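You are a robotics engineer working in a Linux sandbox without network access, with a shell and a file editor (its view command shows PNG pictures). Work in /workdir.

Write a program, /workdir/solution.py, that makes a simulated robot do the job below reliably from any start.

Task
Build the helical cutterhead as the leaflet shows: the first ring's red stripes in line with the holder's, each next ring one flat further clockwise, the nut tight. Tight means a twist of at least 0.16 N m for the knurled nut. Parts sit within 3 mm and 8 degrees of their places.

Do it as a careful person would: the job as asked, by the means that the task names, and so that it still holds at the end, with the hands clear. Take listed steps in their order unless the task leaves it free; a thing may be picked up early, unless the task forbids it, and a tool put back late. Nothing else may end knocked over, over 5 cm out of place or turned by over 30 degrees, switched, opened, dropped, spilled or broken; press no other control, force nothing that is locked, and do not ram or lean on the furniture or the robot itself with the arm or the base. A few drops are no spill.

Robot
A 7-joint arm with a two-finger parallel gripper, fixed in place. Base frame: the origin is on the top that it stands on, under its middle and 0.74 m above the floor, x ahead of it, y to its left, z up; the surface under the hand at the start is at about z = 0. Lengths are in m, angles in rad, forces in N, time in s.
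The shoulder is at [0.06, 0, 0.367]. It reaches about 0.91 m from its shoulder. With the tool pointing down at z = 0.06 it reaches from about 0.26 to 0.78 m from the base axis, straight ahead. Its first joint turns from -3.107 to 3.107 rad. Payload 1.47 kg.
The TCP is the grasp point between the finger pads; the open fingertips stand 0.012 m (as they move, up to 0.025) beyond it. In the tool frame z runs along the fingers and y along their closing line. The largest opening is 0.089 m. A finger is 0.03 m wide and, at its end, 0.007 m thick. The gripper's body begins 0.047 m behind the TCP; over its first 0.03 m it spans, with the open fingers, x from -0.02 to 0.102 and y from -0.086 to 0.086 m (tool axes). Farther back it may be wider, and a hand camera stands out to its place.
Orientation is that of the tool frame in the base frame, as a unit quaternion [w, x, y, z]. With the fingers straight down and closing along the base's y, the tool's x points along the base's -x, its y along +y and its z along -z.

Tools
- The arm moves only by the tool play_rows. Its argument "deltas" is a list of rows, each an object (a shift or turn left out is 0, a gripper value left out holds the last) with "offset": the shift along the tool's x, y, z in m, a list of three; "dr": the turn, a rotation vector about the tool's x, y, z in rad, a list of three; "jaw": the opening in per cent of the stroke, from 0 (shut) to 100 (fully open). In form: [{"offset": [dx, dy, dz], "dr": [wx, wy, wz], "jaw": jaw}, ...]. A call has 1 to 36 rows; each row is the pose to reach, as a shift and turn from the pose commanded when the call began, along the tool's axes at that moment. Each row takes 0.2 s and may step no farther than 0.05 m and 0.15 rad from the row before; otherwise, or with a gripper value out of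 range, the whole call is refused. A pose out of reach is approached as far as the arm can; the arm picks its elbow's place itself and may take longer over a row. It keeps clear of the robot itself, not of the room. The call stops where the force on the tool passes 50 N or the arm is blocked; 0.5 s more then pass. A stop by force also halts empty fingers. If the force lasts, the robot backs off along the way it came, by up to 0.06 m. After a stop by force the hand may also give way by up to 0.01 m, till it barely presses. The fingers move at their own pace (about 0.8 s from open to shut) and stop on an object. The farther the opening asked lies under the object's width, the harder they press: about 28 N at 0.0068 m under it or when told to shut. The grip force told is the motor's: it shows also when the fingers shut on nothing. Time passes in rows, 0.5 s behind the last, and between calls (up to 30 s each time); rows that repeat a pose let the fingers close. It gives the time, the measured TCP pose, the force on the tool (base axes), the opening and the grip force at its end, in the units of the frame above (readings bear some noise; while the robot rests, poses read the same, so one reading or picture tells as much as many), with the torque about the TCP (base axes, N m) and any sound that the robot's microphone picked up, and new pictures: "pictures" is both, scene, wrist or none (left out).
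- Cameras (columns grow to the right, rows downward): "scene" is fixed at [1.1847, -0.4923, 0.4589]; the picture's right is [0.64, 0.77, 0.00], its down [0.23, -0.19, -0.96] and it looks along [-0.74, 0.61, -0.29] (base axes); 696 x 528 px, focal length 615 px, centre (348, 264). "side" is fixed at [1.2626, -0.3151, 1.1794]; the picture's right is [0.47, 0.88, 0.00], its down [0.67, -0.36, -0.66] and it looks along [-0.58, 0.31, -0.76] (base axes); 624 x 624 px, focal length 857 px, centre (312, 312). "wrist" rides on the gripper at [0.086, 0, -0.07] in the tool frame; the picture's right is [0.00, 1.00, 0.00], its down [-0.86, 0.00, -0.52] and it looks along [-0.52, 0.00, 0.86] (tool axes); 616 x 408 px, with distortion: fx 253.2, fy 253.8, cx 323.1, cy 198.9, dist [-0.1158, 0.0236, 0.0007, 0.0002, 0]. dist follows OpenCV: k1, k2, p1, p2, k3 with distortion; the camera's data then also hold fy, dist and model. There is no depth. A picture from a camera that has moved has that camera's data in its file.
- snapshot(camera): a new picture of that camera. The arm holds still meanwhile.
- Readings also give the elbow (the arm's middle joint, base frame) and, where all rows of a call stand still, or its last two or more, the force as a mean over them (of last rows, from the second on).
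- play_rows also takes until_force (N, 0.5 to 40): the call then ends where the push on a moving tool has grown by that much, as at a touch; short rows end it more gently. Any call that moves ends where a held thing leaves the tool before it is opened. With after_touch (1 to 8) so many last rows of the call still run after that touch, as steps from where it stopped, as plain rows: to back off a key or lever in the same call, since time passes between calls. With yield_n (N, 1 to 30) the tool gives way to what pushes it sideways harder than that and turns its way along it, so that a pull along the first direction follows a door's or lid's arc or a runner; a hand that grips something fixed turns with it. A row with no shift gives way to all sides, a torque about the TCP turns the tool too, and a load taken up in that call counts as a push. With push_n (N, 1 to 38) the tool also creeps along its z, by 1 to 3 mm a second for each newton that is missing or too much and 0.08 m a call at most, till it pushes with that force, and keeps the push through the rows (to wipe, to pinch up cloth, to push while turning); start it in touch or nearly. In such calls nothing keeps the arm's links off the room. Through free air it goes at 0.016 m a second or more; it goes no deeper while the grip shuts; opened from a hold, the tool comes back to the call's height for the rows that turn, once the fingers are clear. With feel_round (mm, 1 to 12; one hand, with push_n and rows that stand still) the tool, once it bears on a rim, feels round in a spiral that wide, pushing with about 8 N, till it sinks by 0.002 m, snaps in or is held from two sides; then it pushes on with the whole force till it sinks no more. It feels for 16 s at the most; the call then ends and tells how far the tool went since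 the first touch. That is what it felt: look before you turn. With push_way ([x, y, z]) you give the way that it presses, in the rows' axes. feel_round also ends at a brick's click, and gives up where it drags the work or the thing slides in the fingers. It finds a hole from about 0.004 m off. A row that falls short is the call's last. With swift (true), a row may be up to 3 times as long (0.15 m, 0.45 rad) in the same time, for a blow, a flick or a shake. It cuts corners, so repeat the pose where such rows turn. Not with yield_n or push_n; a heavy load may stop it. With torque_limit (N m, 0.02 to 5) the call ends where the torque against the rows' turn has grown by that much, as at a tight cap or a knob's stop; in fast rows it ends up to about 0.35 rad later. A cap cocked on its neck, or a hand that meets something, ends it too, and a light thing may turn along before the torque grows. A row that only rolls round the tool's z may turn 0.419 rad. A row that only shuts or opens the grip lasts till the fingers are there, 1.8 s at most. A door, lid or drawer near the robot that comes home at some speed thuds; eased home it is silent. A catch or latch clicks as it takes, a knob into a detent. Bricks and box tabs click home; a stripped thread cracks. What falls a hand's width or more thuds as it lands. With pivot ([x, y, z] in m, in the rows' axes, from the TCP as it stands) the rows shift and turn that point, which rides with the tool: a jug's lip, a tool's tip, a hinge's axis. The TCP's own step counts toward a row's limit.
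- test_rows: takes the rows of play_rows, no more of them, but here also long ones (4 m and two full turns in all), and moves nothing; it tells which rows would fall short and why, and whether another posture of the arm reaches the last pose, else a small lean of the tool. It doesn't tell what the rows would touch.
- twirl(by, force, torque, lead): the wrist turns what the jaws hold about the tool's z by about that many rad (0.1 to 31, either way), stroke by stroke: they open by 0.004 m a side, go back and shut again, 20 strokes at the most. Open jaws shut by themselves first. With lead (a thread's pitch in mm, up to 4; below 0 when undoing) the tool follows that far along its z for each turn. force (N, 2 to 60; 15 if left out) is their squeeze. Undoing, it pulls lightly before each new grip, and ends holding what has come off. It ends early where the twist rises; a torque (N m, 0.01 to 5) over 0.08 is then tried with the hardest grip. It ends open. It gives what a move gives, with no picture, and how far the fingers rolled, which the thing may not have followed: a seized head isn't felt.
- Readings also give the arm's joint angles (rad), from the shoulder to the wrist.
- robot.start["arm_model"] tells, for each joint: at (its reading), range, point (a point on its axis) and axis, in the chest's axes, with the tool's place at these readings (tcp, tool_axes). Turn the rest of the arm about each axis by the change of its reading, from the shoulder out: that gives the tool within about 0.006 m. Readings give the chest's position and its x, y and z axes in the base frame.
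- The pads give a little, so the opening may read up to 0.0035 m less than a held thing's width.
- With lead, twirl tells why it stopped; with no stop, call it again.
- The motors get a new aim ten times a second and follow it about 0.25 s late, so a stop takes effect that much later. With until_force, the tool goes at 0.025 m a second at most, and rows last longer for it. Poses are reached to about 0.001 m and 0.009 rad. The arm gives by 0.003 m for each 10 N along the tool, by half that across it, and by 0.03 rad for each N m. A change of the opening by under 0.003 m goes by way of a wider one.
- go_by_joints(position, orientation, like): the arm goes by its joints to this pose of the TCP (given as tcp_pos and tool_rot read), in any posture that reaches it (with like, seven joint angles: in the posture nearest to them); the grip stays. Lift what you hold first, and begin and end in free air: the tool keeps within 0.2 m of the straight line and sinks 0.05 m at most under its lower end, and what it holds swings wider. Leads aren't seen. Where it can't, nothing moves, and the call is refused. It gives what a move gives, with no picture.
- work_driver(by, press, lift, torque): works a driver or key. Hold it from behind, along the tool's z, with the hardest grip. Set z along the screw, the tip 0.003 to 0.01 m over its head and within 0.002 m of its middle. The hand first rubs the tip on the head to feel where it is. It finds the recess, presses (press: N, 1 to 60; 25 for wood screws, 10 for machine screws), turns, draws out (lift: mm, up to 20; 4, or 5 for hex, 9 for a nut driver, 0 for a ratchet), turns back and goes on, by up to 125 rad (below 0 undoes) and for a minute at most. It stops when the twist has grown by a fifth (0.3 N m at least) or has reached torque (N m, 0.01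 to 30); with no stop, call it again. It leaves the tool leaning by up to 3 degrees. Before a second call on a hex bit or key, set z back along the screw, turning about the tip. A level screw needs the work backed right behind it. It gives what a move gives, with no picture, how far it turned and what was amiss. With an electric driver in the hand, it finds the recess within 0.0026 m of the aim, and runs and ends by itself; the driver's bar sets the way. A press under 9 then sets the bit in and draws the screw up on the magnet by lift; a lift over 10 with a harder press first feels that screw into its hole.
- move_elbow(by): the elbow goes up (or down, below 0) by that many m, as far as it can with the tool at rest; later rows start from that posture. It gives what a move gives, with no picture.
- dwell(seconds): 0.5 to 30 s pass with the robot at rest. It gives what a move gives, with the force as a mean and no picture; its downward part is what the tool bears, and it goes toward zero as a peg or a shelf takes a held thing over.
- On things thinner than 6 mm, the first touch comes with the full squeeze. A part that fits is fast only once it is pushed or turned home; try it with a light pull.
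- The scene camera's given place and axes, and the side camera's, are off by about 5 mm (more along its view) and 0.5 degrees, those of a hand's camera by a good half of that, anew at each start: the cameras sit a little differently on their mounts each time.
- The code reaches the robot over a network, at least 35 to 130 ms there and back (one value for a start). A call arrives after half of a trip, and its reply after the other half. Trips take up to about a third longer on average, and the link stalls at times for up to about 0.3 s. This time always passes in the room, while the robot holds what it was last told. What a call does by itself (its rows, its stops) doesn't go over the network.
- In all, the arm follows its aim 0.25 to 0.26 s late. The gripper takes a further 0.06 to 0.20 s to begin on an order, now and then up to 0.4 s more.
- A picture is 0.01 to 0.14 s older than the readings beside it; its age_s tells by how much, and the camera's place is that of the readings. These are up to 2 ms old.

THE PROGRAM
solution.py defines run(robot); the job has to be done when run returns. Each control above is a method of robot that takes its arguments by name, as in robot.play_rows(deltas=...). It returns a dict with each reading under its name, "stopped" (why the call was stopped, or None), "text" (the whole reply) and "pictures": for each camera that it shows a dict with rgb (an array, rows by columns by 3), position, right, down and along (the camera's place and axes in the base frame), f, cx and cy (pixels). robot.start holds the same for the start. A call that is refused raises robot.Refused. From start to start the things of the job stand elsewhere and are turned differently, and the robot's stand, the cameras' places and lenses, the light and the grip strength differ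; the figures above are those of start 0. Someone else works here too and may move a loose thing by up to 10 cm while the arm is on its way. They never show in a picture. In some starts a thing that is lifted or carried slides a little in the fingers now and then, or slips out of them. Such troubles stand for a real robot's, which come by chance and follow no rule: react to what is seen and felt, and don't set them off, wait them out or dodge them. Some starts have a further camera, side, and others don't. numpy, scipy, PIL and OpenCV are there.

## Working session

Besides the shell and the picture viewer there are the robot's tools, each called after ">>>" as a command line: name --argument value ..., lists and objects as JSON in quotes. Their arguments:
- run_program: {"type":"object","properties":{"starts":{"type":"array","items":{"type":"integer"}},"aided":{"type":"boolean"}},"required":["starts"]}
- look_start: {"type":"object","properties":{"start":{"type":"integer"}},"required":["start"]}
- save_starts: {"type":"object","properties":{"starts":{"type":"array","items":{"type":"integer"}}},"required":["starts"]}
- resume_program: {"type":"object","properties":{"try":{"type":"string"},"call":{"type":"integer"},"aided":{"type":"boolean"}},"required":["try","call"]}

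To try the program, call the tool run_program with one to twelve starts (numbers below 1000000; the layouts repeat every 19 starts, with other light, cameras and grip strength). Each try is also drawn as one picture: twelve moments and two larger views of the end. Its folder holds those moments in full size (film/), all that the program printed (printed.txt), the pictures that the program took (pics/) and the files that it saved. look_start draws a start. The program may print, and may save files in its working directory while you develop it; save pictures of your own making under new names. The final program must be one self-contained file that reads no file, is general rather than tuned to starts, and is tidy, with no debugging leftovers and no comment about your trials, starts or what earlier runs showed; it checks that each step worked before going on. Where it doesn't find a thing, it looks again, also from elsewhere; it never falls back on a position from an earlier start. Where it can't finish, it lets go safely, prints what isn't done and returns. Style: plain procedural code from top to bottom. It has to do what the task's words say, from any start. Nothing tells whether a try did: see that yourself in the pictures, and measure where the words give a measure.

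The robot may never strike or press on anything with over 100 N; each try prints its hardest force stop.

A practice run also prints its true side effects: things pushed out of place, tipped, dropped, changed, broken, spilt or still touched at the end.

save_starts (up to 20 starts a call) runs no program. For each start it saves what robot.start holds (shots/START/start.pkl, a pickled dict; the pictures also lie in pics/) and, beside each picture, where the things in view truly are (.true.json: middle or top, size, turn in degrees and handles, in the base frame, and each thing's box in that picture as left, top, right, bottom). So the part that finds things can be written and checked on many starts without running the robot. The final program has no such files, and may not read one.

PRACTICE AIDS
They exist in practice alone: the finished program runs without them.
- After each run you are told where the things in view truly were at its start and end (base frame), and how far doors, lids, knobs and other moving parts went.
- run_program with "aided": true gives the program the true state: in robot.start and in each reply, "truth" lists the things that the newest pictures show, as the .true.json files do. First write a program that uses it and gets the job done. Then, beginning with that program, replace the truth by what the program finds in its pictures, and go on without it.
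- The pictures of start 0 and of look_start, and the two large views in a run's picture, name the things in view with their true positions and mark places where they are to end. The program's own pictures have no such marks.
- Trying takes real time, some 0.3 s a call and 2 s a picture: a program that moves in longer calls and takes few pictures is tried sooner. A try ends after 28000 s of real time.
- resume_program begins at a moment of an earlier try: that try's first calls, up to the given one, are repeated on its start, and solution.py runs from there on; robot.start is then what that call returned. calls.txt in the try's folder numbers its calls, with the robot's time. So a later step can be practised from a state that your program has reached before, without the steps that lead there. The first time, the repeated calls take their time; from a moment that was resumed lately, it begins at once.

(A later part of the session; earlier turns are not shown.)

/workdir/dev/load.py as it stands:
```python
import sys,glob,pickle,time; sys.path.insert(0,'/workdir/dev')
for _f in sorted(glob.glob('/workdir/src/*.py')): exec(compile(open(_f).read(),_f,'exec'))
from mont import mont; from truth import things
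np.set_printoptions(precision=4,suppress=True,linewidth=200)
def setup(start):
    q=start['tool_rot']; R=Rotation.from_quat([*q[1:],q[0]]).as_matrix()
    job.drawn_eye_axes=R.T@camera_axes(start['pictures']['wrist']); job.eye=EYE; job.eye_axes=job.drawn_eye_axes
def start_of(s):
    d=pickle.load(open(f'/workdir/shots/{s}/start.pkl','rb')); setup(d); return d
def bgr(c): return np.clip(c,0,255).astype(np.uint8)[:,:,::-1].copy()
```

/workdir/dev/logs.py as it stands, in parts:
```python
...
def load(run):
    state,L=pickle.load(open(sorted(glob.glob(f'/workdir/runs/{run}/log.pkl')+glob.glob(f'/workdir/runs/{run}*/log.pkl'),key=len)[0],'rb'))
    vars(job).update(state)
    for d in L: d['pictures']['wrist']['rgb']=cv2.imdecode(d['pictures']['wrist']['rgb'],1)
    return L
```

>>> run_program --starts '[89,90,91,92,93,94,97,109,2024,31337,654321,999001]' --aided false

```text
start 89: the program ran to its end; ended at 771 s after 375 calls; force stops 0; side effects: none; picture: runs/035_start89/film.png
truly, at the start (base frame, m): cutter ring middle [0.471, 0.162, 0.008], turned -56.0 degrees; cutter ring middle [0.297, 0.311, 0.008], turned 96.0 degrees; cutter ring middle [0.113, 0.241, 0.008], turned 135.0 degrees; cutter ring middle [0.435, 0.443, 0.008], turned 150.0 degrees; cutter ring middle [0.203, 0.371, 0.008], turned 13.0 degrees; cutter ring middle [0.096, 0.533, 0.008], turned 52.0 degrees; cutter ring middle [0.251, 0.444, 0.008], turned 0.0 degrees; end collar middle [0.282, 0.187, 0.005], turned 156.0 degrees; ball bearing middle [0.703, 0.262, 0.005], turned 165.0 degrees; bearing housing middle [0.658, 0.351, 0.007], turned -124.0 degrees; drive pulley middle [0.535, 0.446, 0.012], turned -115.0 degrees; knurled nut middle [0.651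, 0.465, 0.007], turned -158.0 degrees; leaflet middle [0.449, 0.619, 0.133], turned -1.0 degrees
truly, at the end (base frame, m): cutter ring middle [0.43, 0.34, 0.068], turned -120.0 degrees; cutter ring middle [0.43, 0.34, 0.053], turned -60.0 degrees; cutter ring middle [0.43, 0.34, 0.128], turned 180.0 degrees; cutter ring middle [0.43, 0.34, 0.038], turned -180.0 degrees; cutter ring middle [0.43, 0.34, 0.098], turned -60.0 degrees; cutter ring middle [0.43, 0.34, 0.113], turned 60.0 degrees; cutter ring middle [0.43, 0.34, 0.083], turned 0.0 degrees; end collar middle [0.43, 0.34, 0.14], turned 158.0 degrees; ball bearing middle [0.43, 0.34, 0.15], turned -173.0 degrees; bearing housing middle [0.43, 0.34, 0.152], turned -120.0 degrees; drive pulley middle [0.43, 0.34, 0.167], turned 0.0 degrees; knurled nut middle [0.43, 0.34, 0.186], turned -143.0 degrees; leaflet middle [0.449, 0.619, 0.133], turned -1.0 degrees
Setback: stopped in row 11: the held thing left the tool; the commanded pose is now the measured one.
The cutterhead is built.

start 90: the program ran to its end; ended at 752 s after 398 calls; force stops 0; side effects: none; picture: runs/035_start90/film.png
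truly, at the start (base frame, m): cutter ring middle [0.468, 0.146, 0.008], turned -62.0 degrees; cutter ring middle [0.486, 0.266, 0.008], turned -34.0 degrees; cutter ring middle [0.747, 0.27, 0.008], turned 0.0 degrees; cutter ring middle [0.617, -0.015, 0.008], turned -103.0 degrees; cutter ring middle [0.677, 0.171, 0.008], turned -127.0 degrees; cutter ring middle [0.818, 0.053, 0.008], turned 43.0 degrees; cutter ring middle [0.712, 0.091, 0.008], turned 92.0 degrees; end collar middle [0.27, 0.037, 0.005], turned 109.0 degrees; ball bearing middle [0.334, 0.143, 0.005], turned -76.0 degrees; bearing housing middle [0.258, -0.264, 0.007], turned -111.0 degrees; drive pulley middle [0.352, -0.008, 0.012], turned -85.0 degrees; knurled nut middle [0.346, -0.143, 0.007], turned -145.0 degrees
truly, at the end (base frame, m): cutter ring middle [0.502, 0.021, 0.053], turned -15.0 degrees; cutter ring middle [0.502, 0.021, 0.098], turned -15.0 degrees; cutter ring middle [0.502, 0.021, 0.128], turned 45.0 degrees; cutter ring middle [0.502, 0.021, 0.038], turned -135.0 degrees; cutter ring middle [0.502, 0.021, 0.083], turned -135.0 degrees; cutter ring middle [0.502, 0.021, 0.113], turned -75.0 degrees; cutter ring middle [0.502, 0.021, 0.068], turned 105.0 degrees; end collar middle [0.502, 0.021, 0.14], turned 96.0 degrees; ball bearing middle [0.502, 0.021, 0.15], turned -104.0 degrees; bearing housing middle [0.502, 0.021, 0.152], turned -74.0 degrees; drive pulley middle [0.502, 0.021, 0.167], turned -135.0 degrees; knurled nut middle [0.502, 0.021, 0.186], turned -114.0 degrees; leaflet middle [0.646, -0.205, 0.133], turned -137.0 degrees
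Setback: stopped in row 7: the held thing left the tool; the commanded pose is now the measured one.
The cutterhead is built.

start 91: the program ran to its end; ended at 707 s after 358 calls; force stops 0; side effects: none; picture: runs/035_start91/film.png
truly, at the start (base frame, m): cutter ring middle [0.307, 0.269, 0.008], turned 168.0 degrees; cutter ring middle [0.204, 0.257, 0.008], turned -102.0 degrees; cutter ring middle [0.078, 0.259, 0.008], turned 126.0 degrees; cutter ring middle [0.386, 0.436, 0.008], turned 121.0 degrees; cutter ring middle [0.206, 0.359, 0.008], turned 108.0 degrees; cutter ring middle [0.163, 0.453, 0.008], turned 73.0 degrees; cutter ring middle [0.257, 0.439, 0.008], turned -177.0 degrees; end collar middle [0.382, 0.171, 0.005], turned 101.0 degrees; ball bearing middle [0.561, 0.34, 0.005], turned -99.0 degrees; bearing housing middle [0.754, 0.294, 0.007], turned 14.0 degrees; drive pulley middle [0.497, 0.228, 0.012], turned 60.0 degrees; knurled nut middle [0.632, 0.348, 0.007], turned -112.0 degrees
truly, at the end (base frame, m): cutter ring middle [0.43, 0.34, 0.053], turned 120.0 degrees; cutter ring middle [0.43, 0.34, 0.098], turned -60.0 degrees; cutter ring middle [0.43, 0.34, 0.128], turned 0.0 degrees; cutter ring middle [0.43, 0.34, 0.038], turned 0.0 degrees; cutter ring middle [0.43, 0.34, 0.083], turned 0.0 degrees; cutter ring middle [0.43, 0.34, 0.113], turned 60.0 degrees; cutter ring middle [0.43, 0.34, 0.068], turned -120.0 degrees; end collar middle [0.43, 0.34, 0.14], turned 113.0 degrees; ball bearing middle [0.43, 0.34, 0.15], turned -87.0 degrees; bearing housing middle [0.43, 0.341, 0.152], turned 59.0 degrees; drive pulley middle [0.43, 0.34, 0.167], turned 0.0 degrees; knurled nut middle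 [0.43, 0.34, 0.186], turned -99.0 degrees; leaflet middle [0.476, 0.609, 0.133], turned -2.0 degrees
The cutterhead is built.

start 92: the program ran to its end; ended at 713 s after 350 calls; force stops 0; side effects: none; picture: runs/035_start92/film.png
truly, at the start (base frame, m): cutter ring middle [0.344, 0.159, 0.008], turned -53.0 degrees; cutter ring middle [0.315, 0.034, 0.008], turned 69.0 degrees; cutter ring middle [0.156, 0.108, 0.008], turned 162.0 degrees; cutter ring middle [0.551, 0.292, 0.008], turned -57.0 degrees; cutter ring middle [0.252, 0.161, 0.008], turned -11.0 degrees; cutter ring middle [0.178, 0.339, 0.008], turned -99.0 degrees; cutter ring middle [0.337, 0.289, 0.008], turned 178.0 degrees; end collar middle [0.434, 0.277, 0.005], turned 48.0 degrees; ball bearing middle [0.618, 0.018, 0.005], turned 45.0 degrees; bearing housing middle [0.673, 0.238, 0.007], turned -103.0 degrees; drive pulley middle [0.756, 0.105, 0.012], turned 120.0 degrees; knurled nut middle [0.597, 0.174, 0.007], turned -50.0 degrees; leaflet middle [0.476, 0.457, 0.133], turned 3.0 degrees
truly, at the end (base frame, m): cutter ring middle [0.48, 0.19, 0.053], turned -60.0 degrees; cutter ring middle [0.48, 0.19, 0.083], turned 180.0 degrees; cutter ring middle [0.48, 0.19, 0.128], turned 180.0 degrees; cutter ring middle [0.48, 0.19, 0.038], turned 0.0 degrees; cutter ring middle [0.48, 0.19, 0.098], turned -60.0 degrees; cutter ring middle [0.48, 0.19, 0.113], turned -119.0 degrees; cutter ring middle [0.48, 0.19, 0.068], turned -120.0 degrees; end collar middle [0.48, 0.19, 0.14], turned 172.0 degrees; ball bearing middle [0.48, 0.19, 0.15], turned 69.0 degrees; bearing housing middle [0.48, 0.19, 0.152], turned -119.0 degrees; drive pulley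 middle [0.48, 0.19, 0.167], turned 0.0 degrees; knurled nut middle [0.48, 0.19, 0.186], turned -46.0 degrees; leaflet middle [0.476, 0.457, 0.133], turned 3.0 degrees
The cutterhead is built.

start 93: the program ran to its end; ended at 1108 s after 587 calls; force stops 0; side effects: none; picture: runs/035_start93/film.png
truly, at the start (base frame, m): cutter ring middle [0.41, 0.114, 0.008], turned 109.0 degrees; cutter ring middle [0.351, -0.051, 0.008], turned 51.0 degrees; cutter ring middle [0.238, -0.032, 0.008], turned 145.0 degrees; cutter ring middle [0.486, 0.252, 0.008], turned -65.0 degrees; cutter ring middle [0.325, 0.052, 0.008], turned -28.0 degrees; cutter ring middle [0.195, 0.331, 0.008], turned -115.0 degrees; cutter ring middle [0.336, 0.23, 0.008], turned 153.0 degrees; end collar middle [0.733, -0.008, 0.005], turned -142.0 degrees; ball bearing middle [0.71, 0.244, 0.005], turned 148.0 degrees; bearing housing middle [0.74, 0.106, 0.007], turned -41.0 degrees; drive pulley middle [0.877, 0.064, 0.012], turned -108.0 degrees; knurled nut middle [0.647, 0.245, 0.007], turned 22.0 degrees
truly, at the end (base frame, m): cutter ring middle [0.53, 0.14, 0.053], turned 120.0 degrees; cutter ring middle [0.53, 0.14, 0.083], turned 179.0 degrees; cutter ring middle [0.53, 0.14, 0.113], turned -120.0 degrees; cutter ring middle [0.53, 0.14, 0.038], turned 0.0 degrees; cutter ring middle [0.53, 0.14, 0.128], turned 0.0 degrees; cutter ring middle [0.53, 0.14, 0.098], turned 120.0 degrees; cutter ring middle [0.53, 0.14, 0.068], turned 60.0 degrees; end collar middle [0.53, 0.14, 0.14], turned -125.0 degrees; ball bearing middle [0.53, 0.14, 0.15], turned 127.0 degrees; bearing housing middle [0.53, 0.14, 0.152], turned -60.0 degrees; drive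 pulley middle [0.53, 0.14, 0.167], turned 0.0 degrees; knurled nut middle [0.53, 0.14, 0.186], turned 19.0 degrees; leaflet middle [0.516, 0.41, 0.133], turned -1.0 degrees
Setback: stopped in row 13: the held thing left the tool; the commanded pose is now the measured one.
The cutterhead is built.

start 94: the program ran to its end; ended at 686 s after 346 calls; force stops 0; side effects: none; picture: runs/035_start94/film.png
truly, at the start (base frame, m): cutter ring middle [0.559, 0.06, 0.008], turned -166.0 degrees; cutter ring middle [0.357, 0.053, 0.008], turned 25.0 degrees; cutter ring middle [0.206, 0.255, 0.008], turned 156.0 degrees; cutter ring middle [0.444, 0.455, 0.008], turned -165.0 degrees; cutter ring middle [0.257, 0.337, 0.008], turned 2.0 degrees; cutter ring middle [0.12, 0.331, 0.008], turned 62.0 degrees; cutter ring middle [0.344, 0.437, 0.008], turned 180.0 degrees; end collar middle [0.675, 0.028, 0.005], turned -135.0 degrees; ball bearing middle [0.674, 0.349, 0.005], turned 144.0 degrees; bearing housing middle [0.591, 0.261, 0.007], turned -34.0 degrees; drive pulley middle [0.737, 0.442, 0.012], turned 91.0 degrees; knurled nut middle [0.681, 0.188, 0.007], turned -150.0 degrees
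truly, at the end (base frame, m): cutter ring middle [0.48, 0.34, 0.098], turned -60.0 degrees; cutter ring middle [0.48, 0.34, 0.113], turned 60.0 degrees; cutter ring middle [0.48, 0.34, 0.083], turned -180.0 degrees; cutter ring middle [0.48, 0.34, 0.038], turned -180.0 degrees; cutter ring middle [0.48, 0.34, 0.068], turned -120.0 degrees; cutter ring middle [0.48, 0.34, 0.128], turned 0.0 degrees; cutter ring middle [0.48, 0.34, 0.053], turned 120.0 degrees; end collar middle [0.48, 0.34, 0.14], turned -96.0 degrees; ball bearing middle [0.48, 0.34, 0.15], turned 153.0 degrees; bearing housing middle [0.48, 0.34, 0.152], turned 0.0 degrees; drive pulley middle [0.48, 0.34, 0.167], turned 0.0 degrees; knurled nut middle [0.48, 0.34, 0.186], turned -131.0 degrees; leaflet middle [0.487, 0.621, 0.133], turned 1.0 degrees
The cutterhead is built.

start 97: the program ran to its end; ended at 1391 s after 952 calls; force stops 0; side effects: ch nut was dropped, not set down; ch ring1 was dropped, not set down; ch ring4 was dropped, not set down; picture: runs/035_start97/film.png
truly, at the start (base frame, m): cutter ring middle [0.677, -0.289, 0.008], turned -99.0 degrees; cutter ring middle [0.585, -0.322, 0.008], turned -173.0 degrees; cutter ring middle [0.742, -0.428, 0.008], turned -93.0 degrees; cutter ring middle [0.375, -0.384, 0.008], turned 36.0 degrees; cutter ring middle [0.65, -0.458, 0.008], turned 140.0 degrees; cutter ring middle [0.58, -0.625, 0.008], turned -154.0 degrees; cutter ring middle [0.468, -0.48, 0.008], turned -42.0 degrees; end collar middle [0.299, -0.095, 0.005], turned -156.0 degrees; ball bearing middle [0.533, -0.086, 0.005], turned 139.0 degrees; bearing housing middle [0.362, 0.083, 0.007], turned 133.0 degrees; drive pulley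 middle [0.302, -0.262, 0.012], turned -52.0 degrees; knurled nut middle [0.209, -0.07, 0.007], turned -175.0 degrees; leaflet middle [0.166, -0.406, 0.133], turned 136.0 degrees
truly, at the end (base frame, m): cutter ring middle [0.445, -0.29, 0.083], turned -45.0 degrees; cutter ring middle [0.445, -0.29, 0.053], turned 76.0 degrees; cutter ring middle [0.445, -0.29, 0.113], turned -165.0 degrees; cutter ring middle [0.445, -0.29, 0.038], turned -45.0 degrees; cutter ring middle [0.445, -0.29, 0.098], turned 75.0 degrees; cutter ring middle [0.446, -0.29, 0.128], turned 135.0 degrees; cutter ring middle [0.446, -0.29, 0.068], turned 15.0 degrees; end collar middle [0.445, -0.29, 0.14], turned -172.0 degrees; ball bearing middle [0.446, -0.29, 0.15], turned 112.0 degrees; bearing housing middle [0.446, -0.29, 0.152], turned -45.0 degrees; drive pulley middle [0.445, -0.29, 0.167], turned 135.0 degrees; knurled nut middle [0.445, -0.29, 0.186], turned 30.0 degrees; leaflet middle [0.166, -0.406, 0.133], turned 136.0 degrees
Setback: stopped in row 3: the held thing left the tool; the commanded pose is now the measured one.
Setback: the cutter ring isn't where it was seen.
Setback: stopped in row 3: the held thing left the tool; the commanded pose is now the measured one.
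Setback: stopped in row 4: the held thing left the tool; the commanded pose is now the measured one.
Setback: stopped in row 2: the held thing left the tool; the commanded pose is now the measured one.
Setback: the nut didn't take the thread.
The cutterhead is built.

start 109: the program ran to its end; ended at 771 s after 413 calls; force stops 0; side effects: none; picture: runs/035_start109/film.png
truly, at the start (base frame, m): cutter ring middle [0.468, 0.146, 0.008], turned -62.0 degrees; cutter ring middle [0.486, 0.266, 0.008], turned -34.0 degrees; cutter ring middle [0.747, 0.27, 0.008], turned 0.0 degrees; cutter ring middle [0.617, -0.015, 0.008], turned -103.0 degrees; cutter ring middle [0.677, 0.171, 0.008], turned -127.0 degrees; cutter ring middle [0.818, 0.053, 0.008], turned 43.0 degrees; cutter ring middle [0.712, 0.091, 0.008], turned 92.0 degrees; end collar middle [0.27, 0.037, 0.005], turned 109.0 degrees; ball bearing middle [0.334, 0.143, 0.005], turned -76.0 degrees; bearing housing middle [0.258, -0.264, 0.007], turned -111.0 degrees; drive pulley middle [0.352, -0.008, 0.012], turned -85.0 degrees; knurled nut middle [0.346, -0.143, 0.007], turned -145.0 degrees
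truly, at the end (base frame, m): cutter ring middle [0.502, 0.021, 0.053], turned -15.0 degrees; cutter ring middle [0.502, 0.021, 0.098], turned -15.0 degrees; cutter ring middle [0.502, 0.021, 0.128], turned 45.0 degrees; cutter ring middle [0.502, 0.021, 0.038], turned -135.0 degrees; cutter ring middle [0.502, 0.021, 0.083], turned -135.0 degrees; cutter ring middle [0.502, 0.021, 0.113], turned -75.0 degrees; cutter ring middle [0.502, 0.021, 0.068], turned 105.0 degrees; end collar middle [0.502, 0.021, 0.14], turned 96.0 degrees; ball bearing middle [0.502, 0.021, 0.15], turned -109.0 degrees; bearing housing middle [0.502, 0.021, 0.152], turned -76.0 degrees; drive pulley middle [0.502, 0.021, 0.167], turned -135.0 degrees; knurled nut middle [0.502, 0.021, 0.186], turned -112.0 degrees; leaflet middle [0.646, -0.205, 0.133], turned -137.0 degrees
Setback: the cutter ring isn't where it was seen.
Setback: stopped in row 2: the held thing left the tool; the commanded pose is now the measured one.
The cutterhead is built.

start 2024: the program ran to its end; ended at 780 s after 397 calls; force stops 0; side effects: none; picture: runs/035_start2024/film.png
truly, at the start (base frame, m): cutter ring middle [0.351, 0.202, 0.008], turned 63.0 degrees; cutter ring middle [0.261, 0.262, 0.008], turned 79.0 degrees; cutter ring middle [0.164, 0.223, 0.008], turned 117.0 degrees; cutter ring middle [0.365, 0.344, 0.008], turned 4.0 degrees; cutter ring middle [0.288, 0.35, 0.008], turned -18.0 degrees; cutter ring middle [0.118, 0.347, 0.008], turned 20.0 degrees; cutter ring middle [0.354, 0.445, 0.008], turned 90.0 degrees; end collar middle [0.643, 0.371, 0.005], turned 117.0 degrees; ball bearing middle [0.7, 0.259, 0.005], turned -28.0 degrees; bearing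 housing middle [0.665, 0.112, 0.007], turned 107.0 degrees; drive pulley middle [0.57, 0.188, 0.012], turned -91.0 degrees; knurled nut middle [0.497, 0.224, 0.007], turned -121.0 degrees; leaflet middle [0.355, 0.602, 0.133], turned 5.0 degrees
truly, at the end (base frame, m): cutter ring middle [0.48, 0.34, 0.068], turned 61.0 degrees; cutter ring middle [0.48, 0.34, 0.098], turned 120.0 degrees; cutter ring middle [0.48, 0.34, 0.128], turned 180.0 degrees; cutter ring middle [0.48, 0.34, 0.038], turned 180.0 degrees; cutter ring middle [0.48, 0.34, 0.083], turned 1.0 degrees; cutter ring middle [0.48, 0.34, 0.113], turned -121.0 degrees; cutter ring middle [0.48, 0.34, 0.053], turned -60.0 degrees; end collar middle [0.48, 0.34, 0.14], turned 124.0 degrees; ball bearing middle [0.48, 0.34, 0.15], turned -9.0 degrees; bearing housing middle [0.481, 0.34, 0.152], turned 120.0 degrees; drive pulley middle [0.48, 0.34, 0.167], turned 0.0 degrees; knurled nut middle [0.48, 0.34, 0.186], turned -113.0 degrees; leaflet middle [0.355, 0.602, 0.133], turned 5.0 degrees
Setback: the fingers didn't close on the cutter ring.
Setback: stopped in row 7: the held thing left the tool; the commanded pose is now the measured one.
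Setback: stopped in row 7: the held thing left the tool; the commanded pose is now the measured one.
Setback: stopped in row 9: the held thing left the tool; the commanded pose is now the measured one.
The cutterhead is built.

start 31337: the program ran to its end; ended at 812 s after 432 calls; force stops 0; side effects: none; picture: runs/035_start31337/film.png
truly, at the start (base frame, m): cutter ring middle [0.397, 0.039, 0.008], turned 153.0 degrees; cutter ring middle [0.274, 0.095, 0.008], turned 99.0 degrees; cutter ring middle [0.223, 0.011, 0.008], turned 146.0 degrees; cutter ring middle [0.382, 0.138, 0.008], turned -75.0 degrees; cutter ring middle [0.281, 0.189, 0.008], turned 32.0 degrees; cutter ring middle [0.179, 0.205, 0.008], turned -172.0 degrees; cutter ring middle [0.273, 0.288, 0.008], turned 154.0 degrees; end collar middle [0.688, 0.071, 0.005], turned -88.0 degrees; ball bearing middle [0.371, 0.265, 0.005], turned 90.0 degrees; bearing housing middle [0.605, 0.119, 0.007], turned -8.0 degrees; drive pulley middle [0.732, 0.328, 0.012], turned 105.0 degrees; knurled nut middle [0.602, 0.227, 0.007], turned 28.0 degrees; leaflet middle [0.441, 0.452, 0.133], turned -4.0 degrees
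truly, at the end (base frame, m): cutter ring middle [0.48, 0.19, 0.038], turned 180.0 degrees; cutter ring middle [0.48, 0.19, 0.068], turned 60.0 degrees; cutter ring middle [0.48, 0.19, 0.128], turned 180.0 degrees; cutter ring middle [0.48, 0.19, 0.098], turned -60.0 degrees; cutter ring middle [0.48, 0.19, 0.053], turned -60.0 degrees; cutter ring middle [0.48, 0.19, 0.113], turned -120.0 degrees; cutter ring middle [0.48, 0.19, 0.083], turned 180.0 degrees; end collar middle [0.48, 0.19, 0.14], turned -73.0 degrees; ball bearing middle [0.48, 0.19, 0.15], turned 64.0 degrees; bearing housing middle [0.481, 0.19, 0.152], turned 2.0 degrees; drive pulley middle [0.48, 0.19, 0.167], turned 0.0 degrees; knurled nut middle [0.48, 0.19, 0.186], turned 33.0 degrees; leaflet middle [0.441, 0.452, 0.133], turned -4.0 degrees
Setback: stopped in row 12: the held thing left the tool; the commanded pose is now the measured one.
Setback: stopped in row 20: the held thing left the tool; the commanded pose is now the measured one.
The cutterhead is built.

start 654321: the program ran to its end; ended at 677 s after 341 calls; force stops 0; side effects: none; picture: runs/035_start654321/film.png
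truly, at the start (base frame, m): cutter ring middle [0.559, 0.06, 0.008], turned -166.0 degrees; cutter ring middle [0.357, 0.053, 0.008], turned 25.0 degrees; cutter ring middle [0.206, 0.255, 0.008], turned 156.0 degrees; cutter ring middle [0.444, 0.455, 0.008], turned -165.0 degrees; cutter ring middle [0.257, 0.337, 0.008], turned 2.0 degrees; cutter ring middle [0.12, 0.331, 0.008], turned 62.0 degrees; cutter ring middle [0.344, 0.437, 0.008], turned 180.0 degrees; end collar middle [0.675, 0.028, 0.005], turned -135.0 degrees; ball bearing middle [0.674, 0.349, 0.005], turned 144.0 degrees; bearing housing middle [0.591, 0.261, 0.007], turned -34.0 degrees; drive pulley middle [0.737, 0.442, 0.012], turned 91.0 degrees; knurled nut middle [0.681, 0.188, 0.007], turned -150.0 degrees
truly, at the end (base frame, m): cutter ring middle [0.48, 0.34, 0.098], turned -60.0 degrees; cutter ring middle [0.48, 0.34, 0.113], turned 60.0 degrees; cutter ring middle [0.48, 0.34, 0.083], turned -180.0 degrees; cutter ring middle [0.48, 0.34, 0.038], turned 180.0 degrees; cutter ring middle [0.48, 0.34, 0.068], turned -120.0 degrees; cutter ring middle [0.48, 0.34, 0.128], turned 0.0 degrees; cutter ring middle [0.48, 0.34, 0.053], turned 120.0 degrees; end collar middle [0.48, 0.34, 0.14], turned -96.0 degrees; ball bearing middle [0.48, 0.34, 0.15], turned 153.0 degrees; bearing housing middle [0.481, 0.34, 0.152], turned 0.0 degrees; drive pulley middle [0.48, 0.34, 0.167], turned 1.0 degrees; knurled nut middle [0.48, 0.34, 0.186], turned -131.0 degrees; leaflet middle [0.487, 0.621, 0.133], turned 1.0 degrees
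The cutterhead is built.

start 999001: the program ran to its end; ended at 754 s after 409 calls; force stops 0; side effects: none; picture: runs/035_start999001/film.png
truly, at the start (base frame, m): cutter ring middle [0.38, 0.081, 0.008], turned -29.0 degrees; cutter ring middle [0.332, 0.167, 0.008], turned -96.0 degrees; cutter ring middle [0.229, 0.101, 0.008], turned 144.0 degrees; cutter ring middle [0.52, 0.292, 0.008], turned -138.0 degrees; cutter ring middle [0.253, 0.191, 0.008], turned 3.0 degrees; cutter ring middle [0.205, 0.288, 0.008], turned 5.0 degrees; cutter ring middle [0.298, 0.272, 0.008], turned 162.0 degrees; end collar middle [0.376, 0.282, 0.005], turned -32.0 degrees; ball bearing middle [0.602, 0.108, 0.005], turned 82.0 degrees; bearing housing middle [0.468, 0.05, 0.007], turned -29.0 degrees; drive pulley middle [0.796, 0.052, 0.012], turned -35.0 degrees; knurled nut middle [0.707, 0.16, 0.007], turned 96.0 degrees
truly, at the end (base frame, m): cutter ring middle [0.48, 0.19, 0.053], turned -60.0 degrees; cutter ring middle [0.48, 0.19, 0.068], turned -120.0 degrees; cutter ring middle [0.48, 0.19, 0.128], turned 180.0 degrees; cutter ring middle [0.48, 0.19, 0.038], turned -180.0 degrees; cutter ring middle [0.48, 0.19, 0.098], turned -59.0 degrees; cutter ring middle [0.48, 0.19, 0.113], turned -121.0 degrees; cutter ring middle [0.48, 0.19, 0.083], turned 180.0 degrees; end collar middle [0.48, 0.19, 0.14], turned -45.0 degrees; ball bearing middle [0.48, 0.19, 0.15], turned 93.0 degrees; bearing housing middle [0.48, 0.19, 0.152], turned -1.0 degrees; drive pulley middle [0.48, 0.19, 0.167], turned 2.0 degrees; knurled nut middle [0.48, 0.19, 0.186], turned 111.0 degrees; leaflet middle [0.481, 0.452, 0.133], turned 2.0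 degrees
The cutterhead is built.
```

```bash
cd /workdir && cmp solution.py dev/clean_v4.py && echo same; ls runs/035_start97 runs/035_start97/film; ls runs/035_start97/pics | wc -l; cat runs/035_start97/printed.txt; head -5 runs/035_start97/calls.txt; grep -v "play_rows$" runs/035_start97/calls.txt | cut -c1-160 | grep -v test_rows | head -120
```

```text
same
runs/035_start97:
calls.txt
film
film.png
pics
printed.txt
solution.py

runs/035_start97/film:
00_0s.png
01_49s.png
02_91s.png
03_143s.png
04_222s.png
05_340s.png
06_466s.png
07_639s.png
08_786s.png
09_969s.png
10_1135s.png
11_1391s.png
276
Setback: stopped in row 3: the held thing left the tool; the commanded pose is now the measured one.
Setback: the cutter ring isn't where it was seen.
Setback: stopped in row 3: the held thing left the tool; the commanded pose is now the measured one.
Setback: stopped in row 4: the held thing left the tool; the commanded pose is now the measured one.
Setback: stopped in row 2: the held thing left the tool; the commanded pose is now the measured one.
Setback: the nut didn't take the thread.
The cutterhead is built.
1 3.8 s go_by_joints
2 4.6 s play_rows
3 8.4 s play_rows
4 9.9 s play_rows
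5 12.7 s play_rows
1 3.8 s go_by_joints
67 102.0 s go_by_joints
210 284.0 s go_by_joints
225 304.5 s move_elbow
340 458.3 s move_elbow
461 610.6 s go_by_joints
477 630.3 s move_elbow
487 643.2 s move_elbow
505 665.6 s move_elbow
544 714.2 s move_elbow
546 716.6 s move_elbow
559 735.1 s move_elbow
561 737.4 s move_elbow
570 748.9 s move_elbow
602 788.2 s move_elbow
667 874.0 s move_elbow
699 913.2 s move_elbow
700 914.2 s move_elbow
783 1014.8 s move_elbow
785 1016.7 s go_by_joints
788 1020.3 s move_elbow
878 1129.1 s move_elbow
902 1162.8 s move_elbow
908 1167.5 s move_elbow
937 1240.9 s twirl
939 1290.5 s twirl
941 1339.5 s twirl
943 1372.0 s twirl
945 1384.3 s twirl
```

View /workdir/runs/035_start97/film.png

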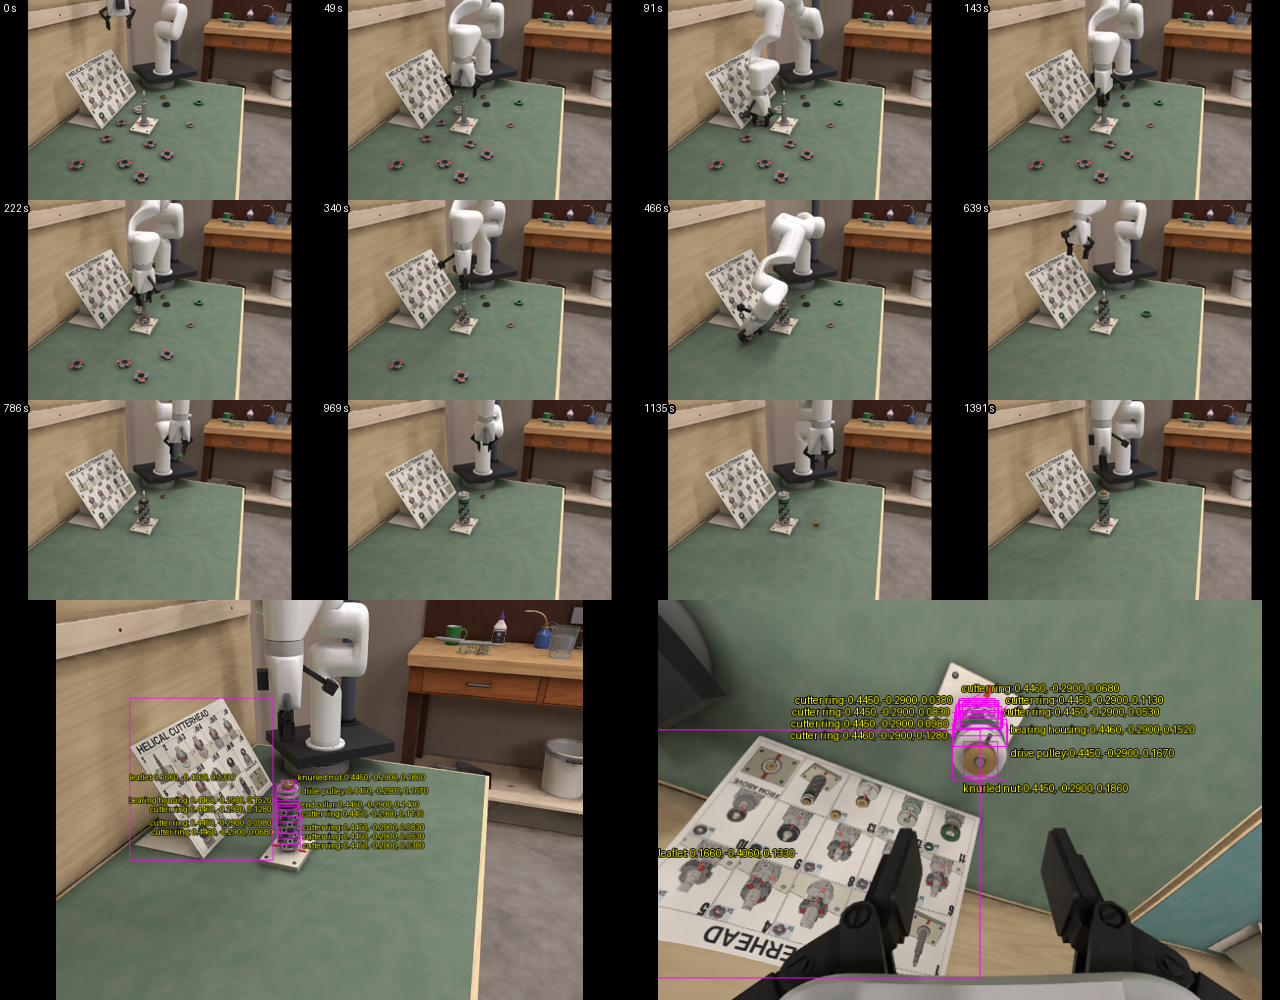

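```bash
cd /workdir && cat dev/show.py; cat dev/hook.py; ls runs/035_start97/pics | grep png | tr '\n' ' '; echo; cat runs/035_start97/pics/$(ls runs/035_start97/pics | grep json | sed -n 30p) | head -c 1200
```

```text
import sys; sys.path.insert(0,'dev')
exec(open('dev/load.py').read())
import pickle
run=sys.argv[1]; ns=[int(a) for a in sys.argv[2:]]
state,log=pickle.load(open(f'runs/{run}/log.pkl','rb'))
ims=[]
for d in log:
    if d['n'] in ns:
        im=cv2.imdecode(d['pictures']['wrist']['rgb'],1)[...,::-1].copy()
        cv2.putText(im,str(d['n']),(5,25),0,0.8,(0,255,255),2); ims.append(im)
        print(d['n'], d['tcp_pos'], d['grip_width'], [(t['name'],t['centre'],t['yaw'],t['tilt']) for t in d.get('truth',[]) if np.linalg.norm(np.array(t['centre'][:2])-d['tcp_pos'][:2])<0.1])
while len(ims)%2: ims.append(ims[0]*0)
cv2.imwrite('view/show.png',np.vstack([np.hstack(ims[i:i+2]) for i in range(0,len(ims),2)]))


# ================================================================ development only
import pickle, time, traceback, copy
np.set_printoptions(precision=1, suppress=True, linewidth=200)
_LOG = []; _OUT = []; _TRACK = []
def _p(*a): _OUT.append(' '.join(str(x) for x in a))
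_print = print
def print(*a): _p(*a); _print(*[str(x)[:110] for x in a])
class _Robot:
    def __init__(self, robot):
        self.r = robot; self.start = robot.start; self.Refused = robot.Refused; self.n = 0; self.last = None
    def __getattr__(self, name):
        def call(**kw):
            self.n += 1
            r = getattr(self.r, name)(**kw)
            if name != 'test_rows':
                if r.get('stopped') and "row's line" not in r['stopped']: _p('   [%d %.0fs] %s: %s' % (self.n, r.get('time_s', 0), name, r['stopped'][:200]))
                for l in r['text'].split('\n'):
                    if any(w in l for w in ('heard', 'out of reach', 'felt')): _p('   [%d] text: %s' % (self.n, l[:200]), r.get('joint angles'))
            elif 'fall short' in r['text']: _p('   [%d] test: %s' % (self.n, r['text'][:300]))
            if r.get('pictures'):
                d = {k: v for k, v in r.items() if k != 'text'}; d['pictures'] = {'wrist': dict(r['pictures']['wrist'])}
                d['pictures']['wrist']['rgb'] = cv2.imencode('.png', d['pictures']['wrist']['rgb'])[1]
                d['n'] = self.n; d['stack'] = job.stack; d['held'] = copy.deepcopy(job.held); d['tags'] = []
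                _LOG.append(d); self.last = d
            return r
        return call
def _state(): return copy.deepcopy({k: v for k, v in vars(job).items() if k not in ('robot', 'dev', 'reply', 'map')})
def _dev(tag, thing=None):
    rb = job.robot; head = '[%d %.0fs] %s' % (rb.n, job.reply['time_s'], tag)
    if tag == 'track':
        e = job.tcp - thing[:3]; tw = Rotation.from_matrix(job.tool.T @ hand_axes(thing)).magnitude()
        if not job.reply['stopped']:
            _TRACK.append((rb.n, *e, tw, *thing, *job.reply['joint angles']))
            if np.linalg.norm(e) > 0.005 or tw > 0.04: _p(head, e * 1000, '%.3f' % tw, job.reply['joint angles'])
    elif tag == 'bench':
        _p(head, 'holder', job.holder * 1000, '%.1f' % math.degrees(job.holder_yaw), 'eye', (job.eye - EYE) * 1000, 'leaflet', (job.leaflet - job.holder) @ spin(job.holder_yaw) * 1000, len(job.things))
    elif thing is None:
        _p(head, 'F', np.array(job.reply['force']), 'w %.4f' % job.reply['grip_width'])
    else:
        rb.last['tags'].append((tag, copy.deepcopy(thing))); text = ''
        T = [t for t in rb.last.get('truth', []) if t['name'] == thing.kind]
        if T:
            text = ''
            mid = thing.place + thing.axes[:, 2] * (0.014 if thing.kind == HOUSING else SIZES[thing.kind].height) / 2
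            t = min(T, key=lambda t: np.linalg.norm(t['centre'] - mid))
            text = 'err %s tilt %s' % ((mid - t['centre']) * 1000, t['tilt'])
            if thing.kind in (RING, PULLEY): text += ' yaw %.1f' % wrap(math.degrees(yaw_of(thing.axes)) - t['yaw'], 180 if thing.kind == RING else 360)
        _p(head, thing.kind, thing.place * 1000, 'yaw %.0f' % math.degrees(yaw_of(thing.axes)), 'score %.2f' % thing.score, 'tl %.0f' % math.degrees(tilt_of(thing.axes)), 'rel %.2f lean %.2f' % (job.pose[3] - bearing_of(job.pose), job.pose[4]), text)
job.dev = _dev
_run = run
def run(robot):
    t0 = time.time(); c0 = time.process_time()
    try: _run(_Robot(robot))
    except Exception: _p(traceback.format_exc()); _print(traceback.format_exc()[-900:])
    print('real %.0f s, cpu %.0f s, robot %.0f s, calls %d' % (time.time() - t0, time.process_time() - c0, job.reply['time_s'], job.robot.n))
    state = {k: v for k, v in vars(job).items() if k not in ('robot', 'dev', 'reply')}; state['track'] = np.array(_TRACK)
    pickle.dump((state, _LOG), open('log.pkl', 'wb')); open('dev.txt', 'w').write('\n'.join(_OUT) + '\n')
000_scene.png 000_side.png 000_wrist.png 002_wrist.png 005_wrist.png 007_wrist.png 010_wrist.png 013_wrist.png 017_wrist.png 021_wrist.png 027_wrist.png 036_wrist.png 046_wrist.png 052_wrist.png 061_wrist.png 067_wrist.png 072_wrist.png 084_wrist.png 086_wrist.png 096_wrist.png 100_wrist.png 1013_wrist.png 116_wrist.png 127_wrist.png 131_wrist.png 138_wrist.png 142_wrist.png 154_wrist.png 162_wrist.png 166_wrist.png 172_wrist.png 176_wrist.png 185_wrist.png 193_wrist.png 197_wrist.png 204_wrist.png 211_wrist.png 214_wrist.png 220_wrist.png 225_wrist.png 241_wrist.png 245_wrist.png 251_wrist.png 255_wrist.png 271_wrist.png 277_wrist.png 281_wrist.png 289_wrist.png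 297_wrist.png 302_wrist.png 309_wrist.png 313_wrist.png 328_wrist.png 334_wrist.png 339_wrist.png 348_wrist.png 359_wrist.png 364_wrist.png 370_wrist.png 375_wrist.png 397_wrist.png 403_wrist.png 407_wrist.png 415_wrist.png 422_wrist.png 426_wrist.png 431_wrist.png 436_wrist.png 444_wrist.png 453_wrist.png 458_wrist.png 463_wrist.png 467_wrist.png 475_wrist.png 485_wrist.png 490_wrist.png 495_wrist.png 499_wrist.png 511_wrist.png 514_wrist.png 517_wrist.png 522_wrist.png 527_wrist.png 531_wrist.png 538_wrist.png 542_wrist.png 546_wrist.png 551_wrist.png 556_wrist.png 569_wrist.png 579_wrist.png 586_wrist.png 593_wrist.png 599_wrist.png 626_wrist.png 631_wrist.png 637_wrist.png 642_wrist.png 670_wrist.png 675_wrist.png 681_wrist.png 687_wrist.png 695_wrist.png 699_wrist.png 724_wrist.png 726_wrist.png 731_wrist.png 735_wrist.png 743_wrist.png 752_wrist.png 757_wrist.png 764_wrist.png 768_wrist.png 781_wrist.png 797_wrist.png 800_wrist.png 806_wrist.png 810_wrist.png 824_wrist.png 829_wrist.png 833_wrist.png 844_wrist.png 849_wrist.png 854_wrist.png 858_wrist.png 866_wrist.png 912_wrist.png 917_wrist.png 923_wrist.png 929_wrist.png 935_wrist.png 939_wrist.png 964_wrist.png 970_wrist.png 972_wrist.png 977_wrist.png 981_wrist.png 989_wrist.png 
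{"position": [0.4723, -0.4841, 0.4109], "right": [-0.7631, -0.6463, 0.0027], "down": [-0.62, 0.7332, 0.2795], "along": [-0.1826, 0.2116, -0.9601], "f": 253.2, "cx": 323.1, "cy": 198.9, "fy": 253.8, "dist": [-0.1158, 0.0236, 0.0007, 0.0002, 0], "model": "radial", "age_s": 0.03}
```

```bash
cd /workdir && cat dev/mkresume.py; grep -l "dropped" runs/*/printed.txt 2>/dev/null | head; ls runs | wc -l; df -h . | tail -1
```

```text
# usage: mkresume.py RUN firststep laststep : experiment that goes on from a resumed moment with the logged knowledge
import sys,pickle,base64,zlib,glob
st=pickle.load(open(f'/workdir/runs/{sys.argv[1]}/log.pkl','rb'))[0]
keep={k:st[k] for k in ('holder','holder_yaw','leaflet','leaflet_yaw','eye','eye_axes','drawn_eye_axes','bench_tint','things','bare','mapped')}
blob=base64.b64encode(zlib.compress(pickle.dumps(keep))).decode()
src=''.join(open(f).read() for f in sorted(glob.glob('/workdir/src/*.py')))+open('/workdir/dev/hook.py').read()
src+=f'''
import base64, zlib
_ALL = list(STEPS); _mount = mount
def measure_bench():
    vars(job).update(pickle.loads(zlib.decompress(base64.b64decode({blob!r}))))
def mount(step):
    if {sys.argv[2]} <= [s is step for s in STEPS].index(True) <= {sys.argv[3]}: _mount(step)
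'''
open('/workdir/solution.py','w').write(src)
163
/dev/vda        252G  9.2G   72G  12% /
```

```bash
cd /workdir && cat > dev/sheet.py <<'E'
import sys,glob,json,cv2,numpy as np,os
run=sys.argv[1]; lo,hi=int(sys.argv[2]),int(sys.argv[3]); cols=int(sys.argv[4]) if len(sys.argv)>4 else 5
fs=sorted((int(os.path.basename(f).split('_')[0]),f) for f in glob.glob(f'/workdir/runs/{run}/pics/*_wrist.png'))
ims=[]; w=1540//cols; h=w*408//616
for n,f in fs:
    if lo<=n<=hi:
        im=cv2.resize(cv2.imread(f),(w,h),interpolation=cv2.INTER_AREA); j=json.load(open(f[:-3]+'json'))
        cv2.putText(im,'%d (%.2f %.2f %.2f)'%(n,*j['position']),(3,14),0,0.45,(0,255,255),1); ims.append(im)
while len(ims)%cols: ims.append(ims[0]*0)
cv2.imwrite('/workdir/view/sheet.png',np.vstack([np.hstack(ims[i:i+cols]) for i in range(0,len(ims),cols)]))
E
python3 dev/sheet.py 035_start97 46 230 5; awk 'NR>=44 && NR<=100' runs/035_start97/calls.txt | tr '\n' ';'
```

```text
44 75.9 s play_rows;45 77.3 s play_rows;46 78.7 s play_rows;47 80.0 s play_rows;48 81.0 s play_rows;49 81.8 s play_rows;50 84.4 s play_rows;51 84.5 s test_rows;52 85.8 s play_rows;53 87.0 s play_rows;54 87.8 s play_rows;55 88.8 s play_rows;56 90.9 s play_rows;57 92.4 s play_rows;58 93.2 s play_rows;59 94.3 s play_rows;60 95.7 s play_rows;61 96.7 s play_rows;62 96.8 s test_rows;63 98.1 s play_rows;64 98.8 s play_rows;65 100.2 s play_rows;66 101.2 s play_rows;67 102.0 s go_by_joints;68 102.8 s play_rows;69 104.9 s play_rows;70 105.7 s play_rows;71 108.4 s play_rows;72 109.8 s play_rows;73 111.2 s play_rows;74 112.3 s play_rows;75 112.4 s test_rows;76 113.8 s play_rows;77 115.0 s play_rows;78 115.7 s play_rows;79 116.6 s play_rows;80 118.7 s play_rows;81 120.4 s play_rows;82 121.2 s play_rows;83 122.3 s play_rows;84 123.7 s play_rows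;85 125.2 s play_rows;86 126.6 s play_rows;87 128.0 s play_rows;88 129.3 s play_rows;89 130.7 s play_rows;90 132.1 s play_rows;91 133.4 s play_rows;92 134.4 s play_rows;93 135.4 s play_rows;94 136.2 s play_rows;95 136.9 s play_rows;96 137.8 s play_rows;97 138.7 s play_rows;98 142.9 s play_rows;99 144.0 s play_rows;100 145.2 s play_rows;
```

View /workdir/view/sheet.png

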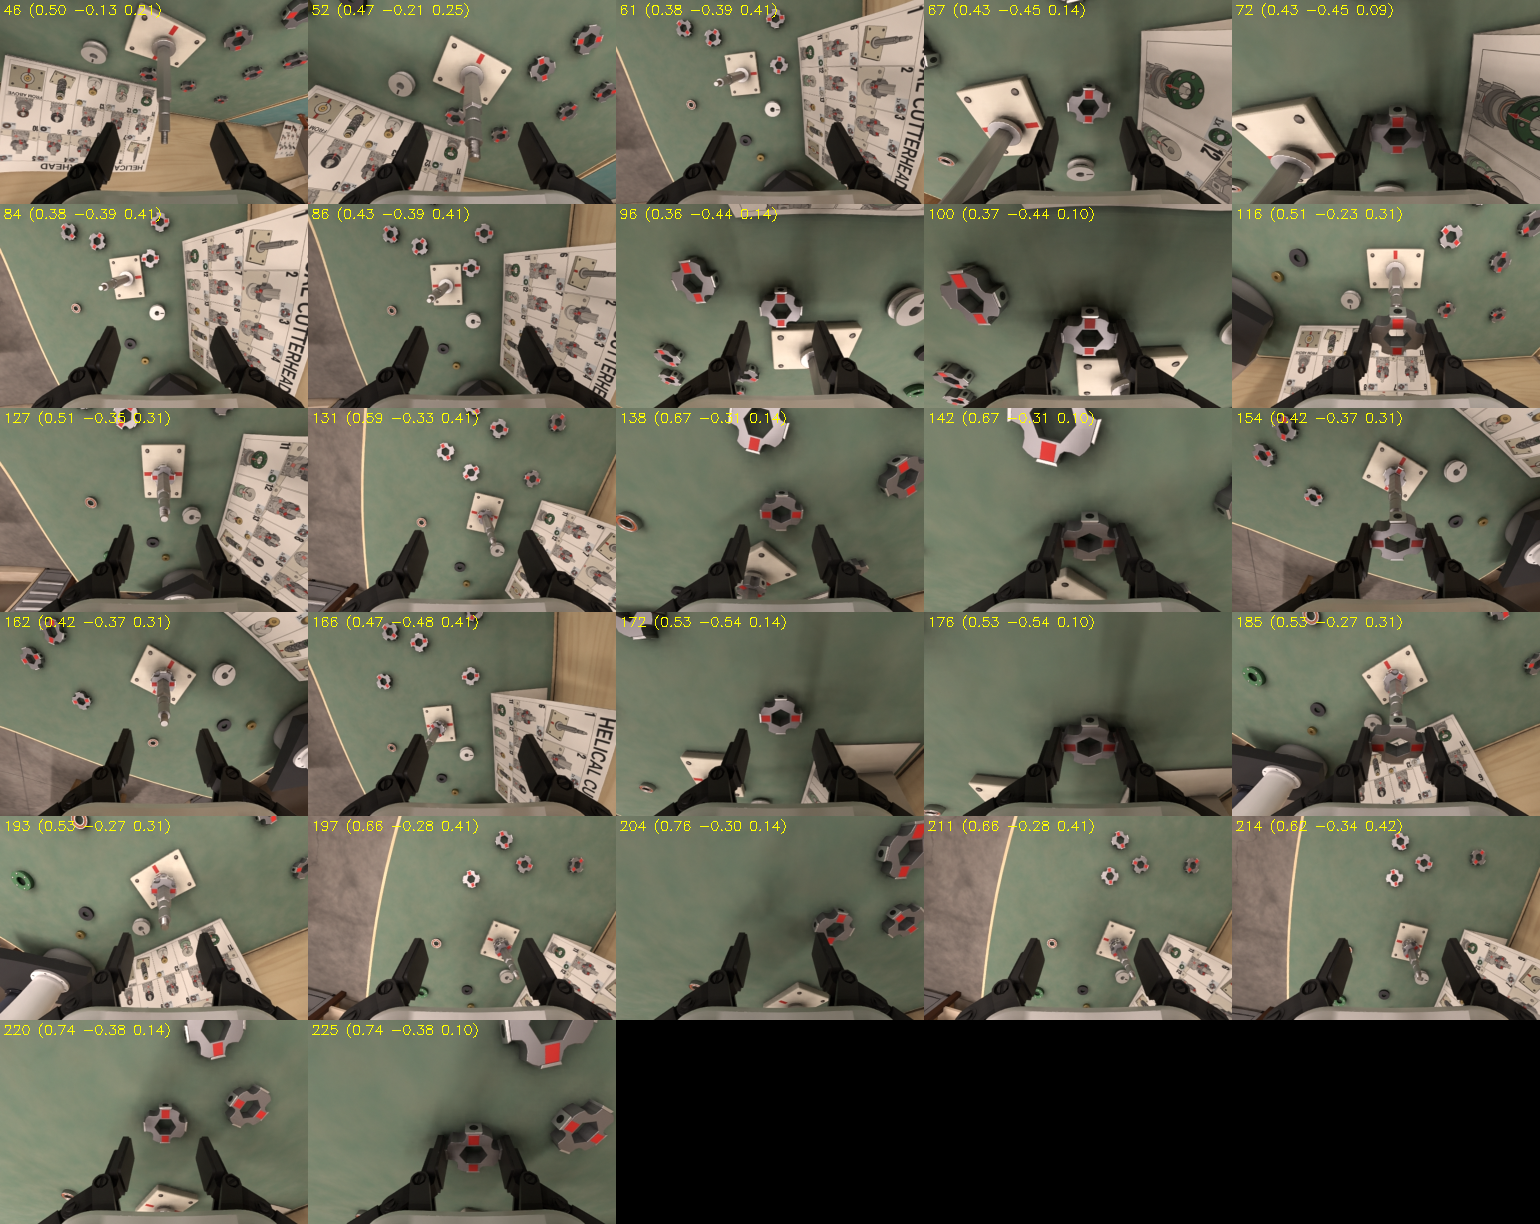

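```bash
cd /workdir && python3 dev/sheet.py 035_start97 225 470 6; cp view/sheet.png view/sheet_a.png; python3 dev/sheet.py 035_start97 752 990 6; cp view/sheet.png view/sheet_b.png
```

```text
(no output)
```

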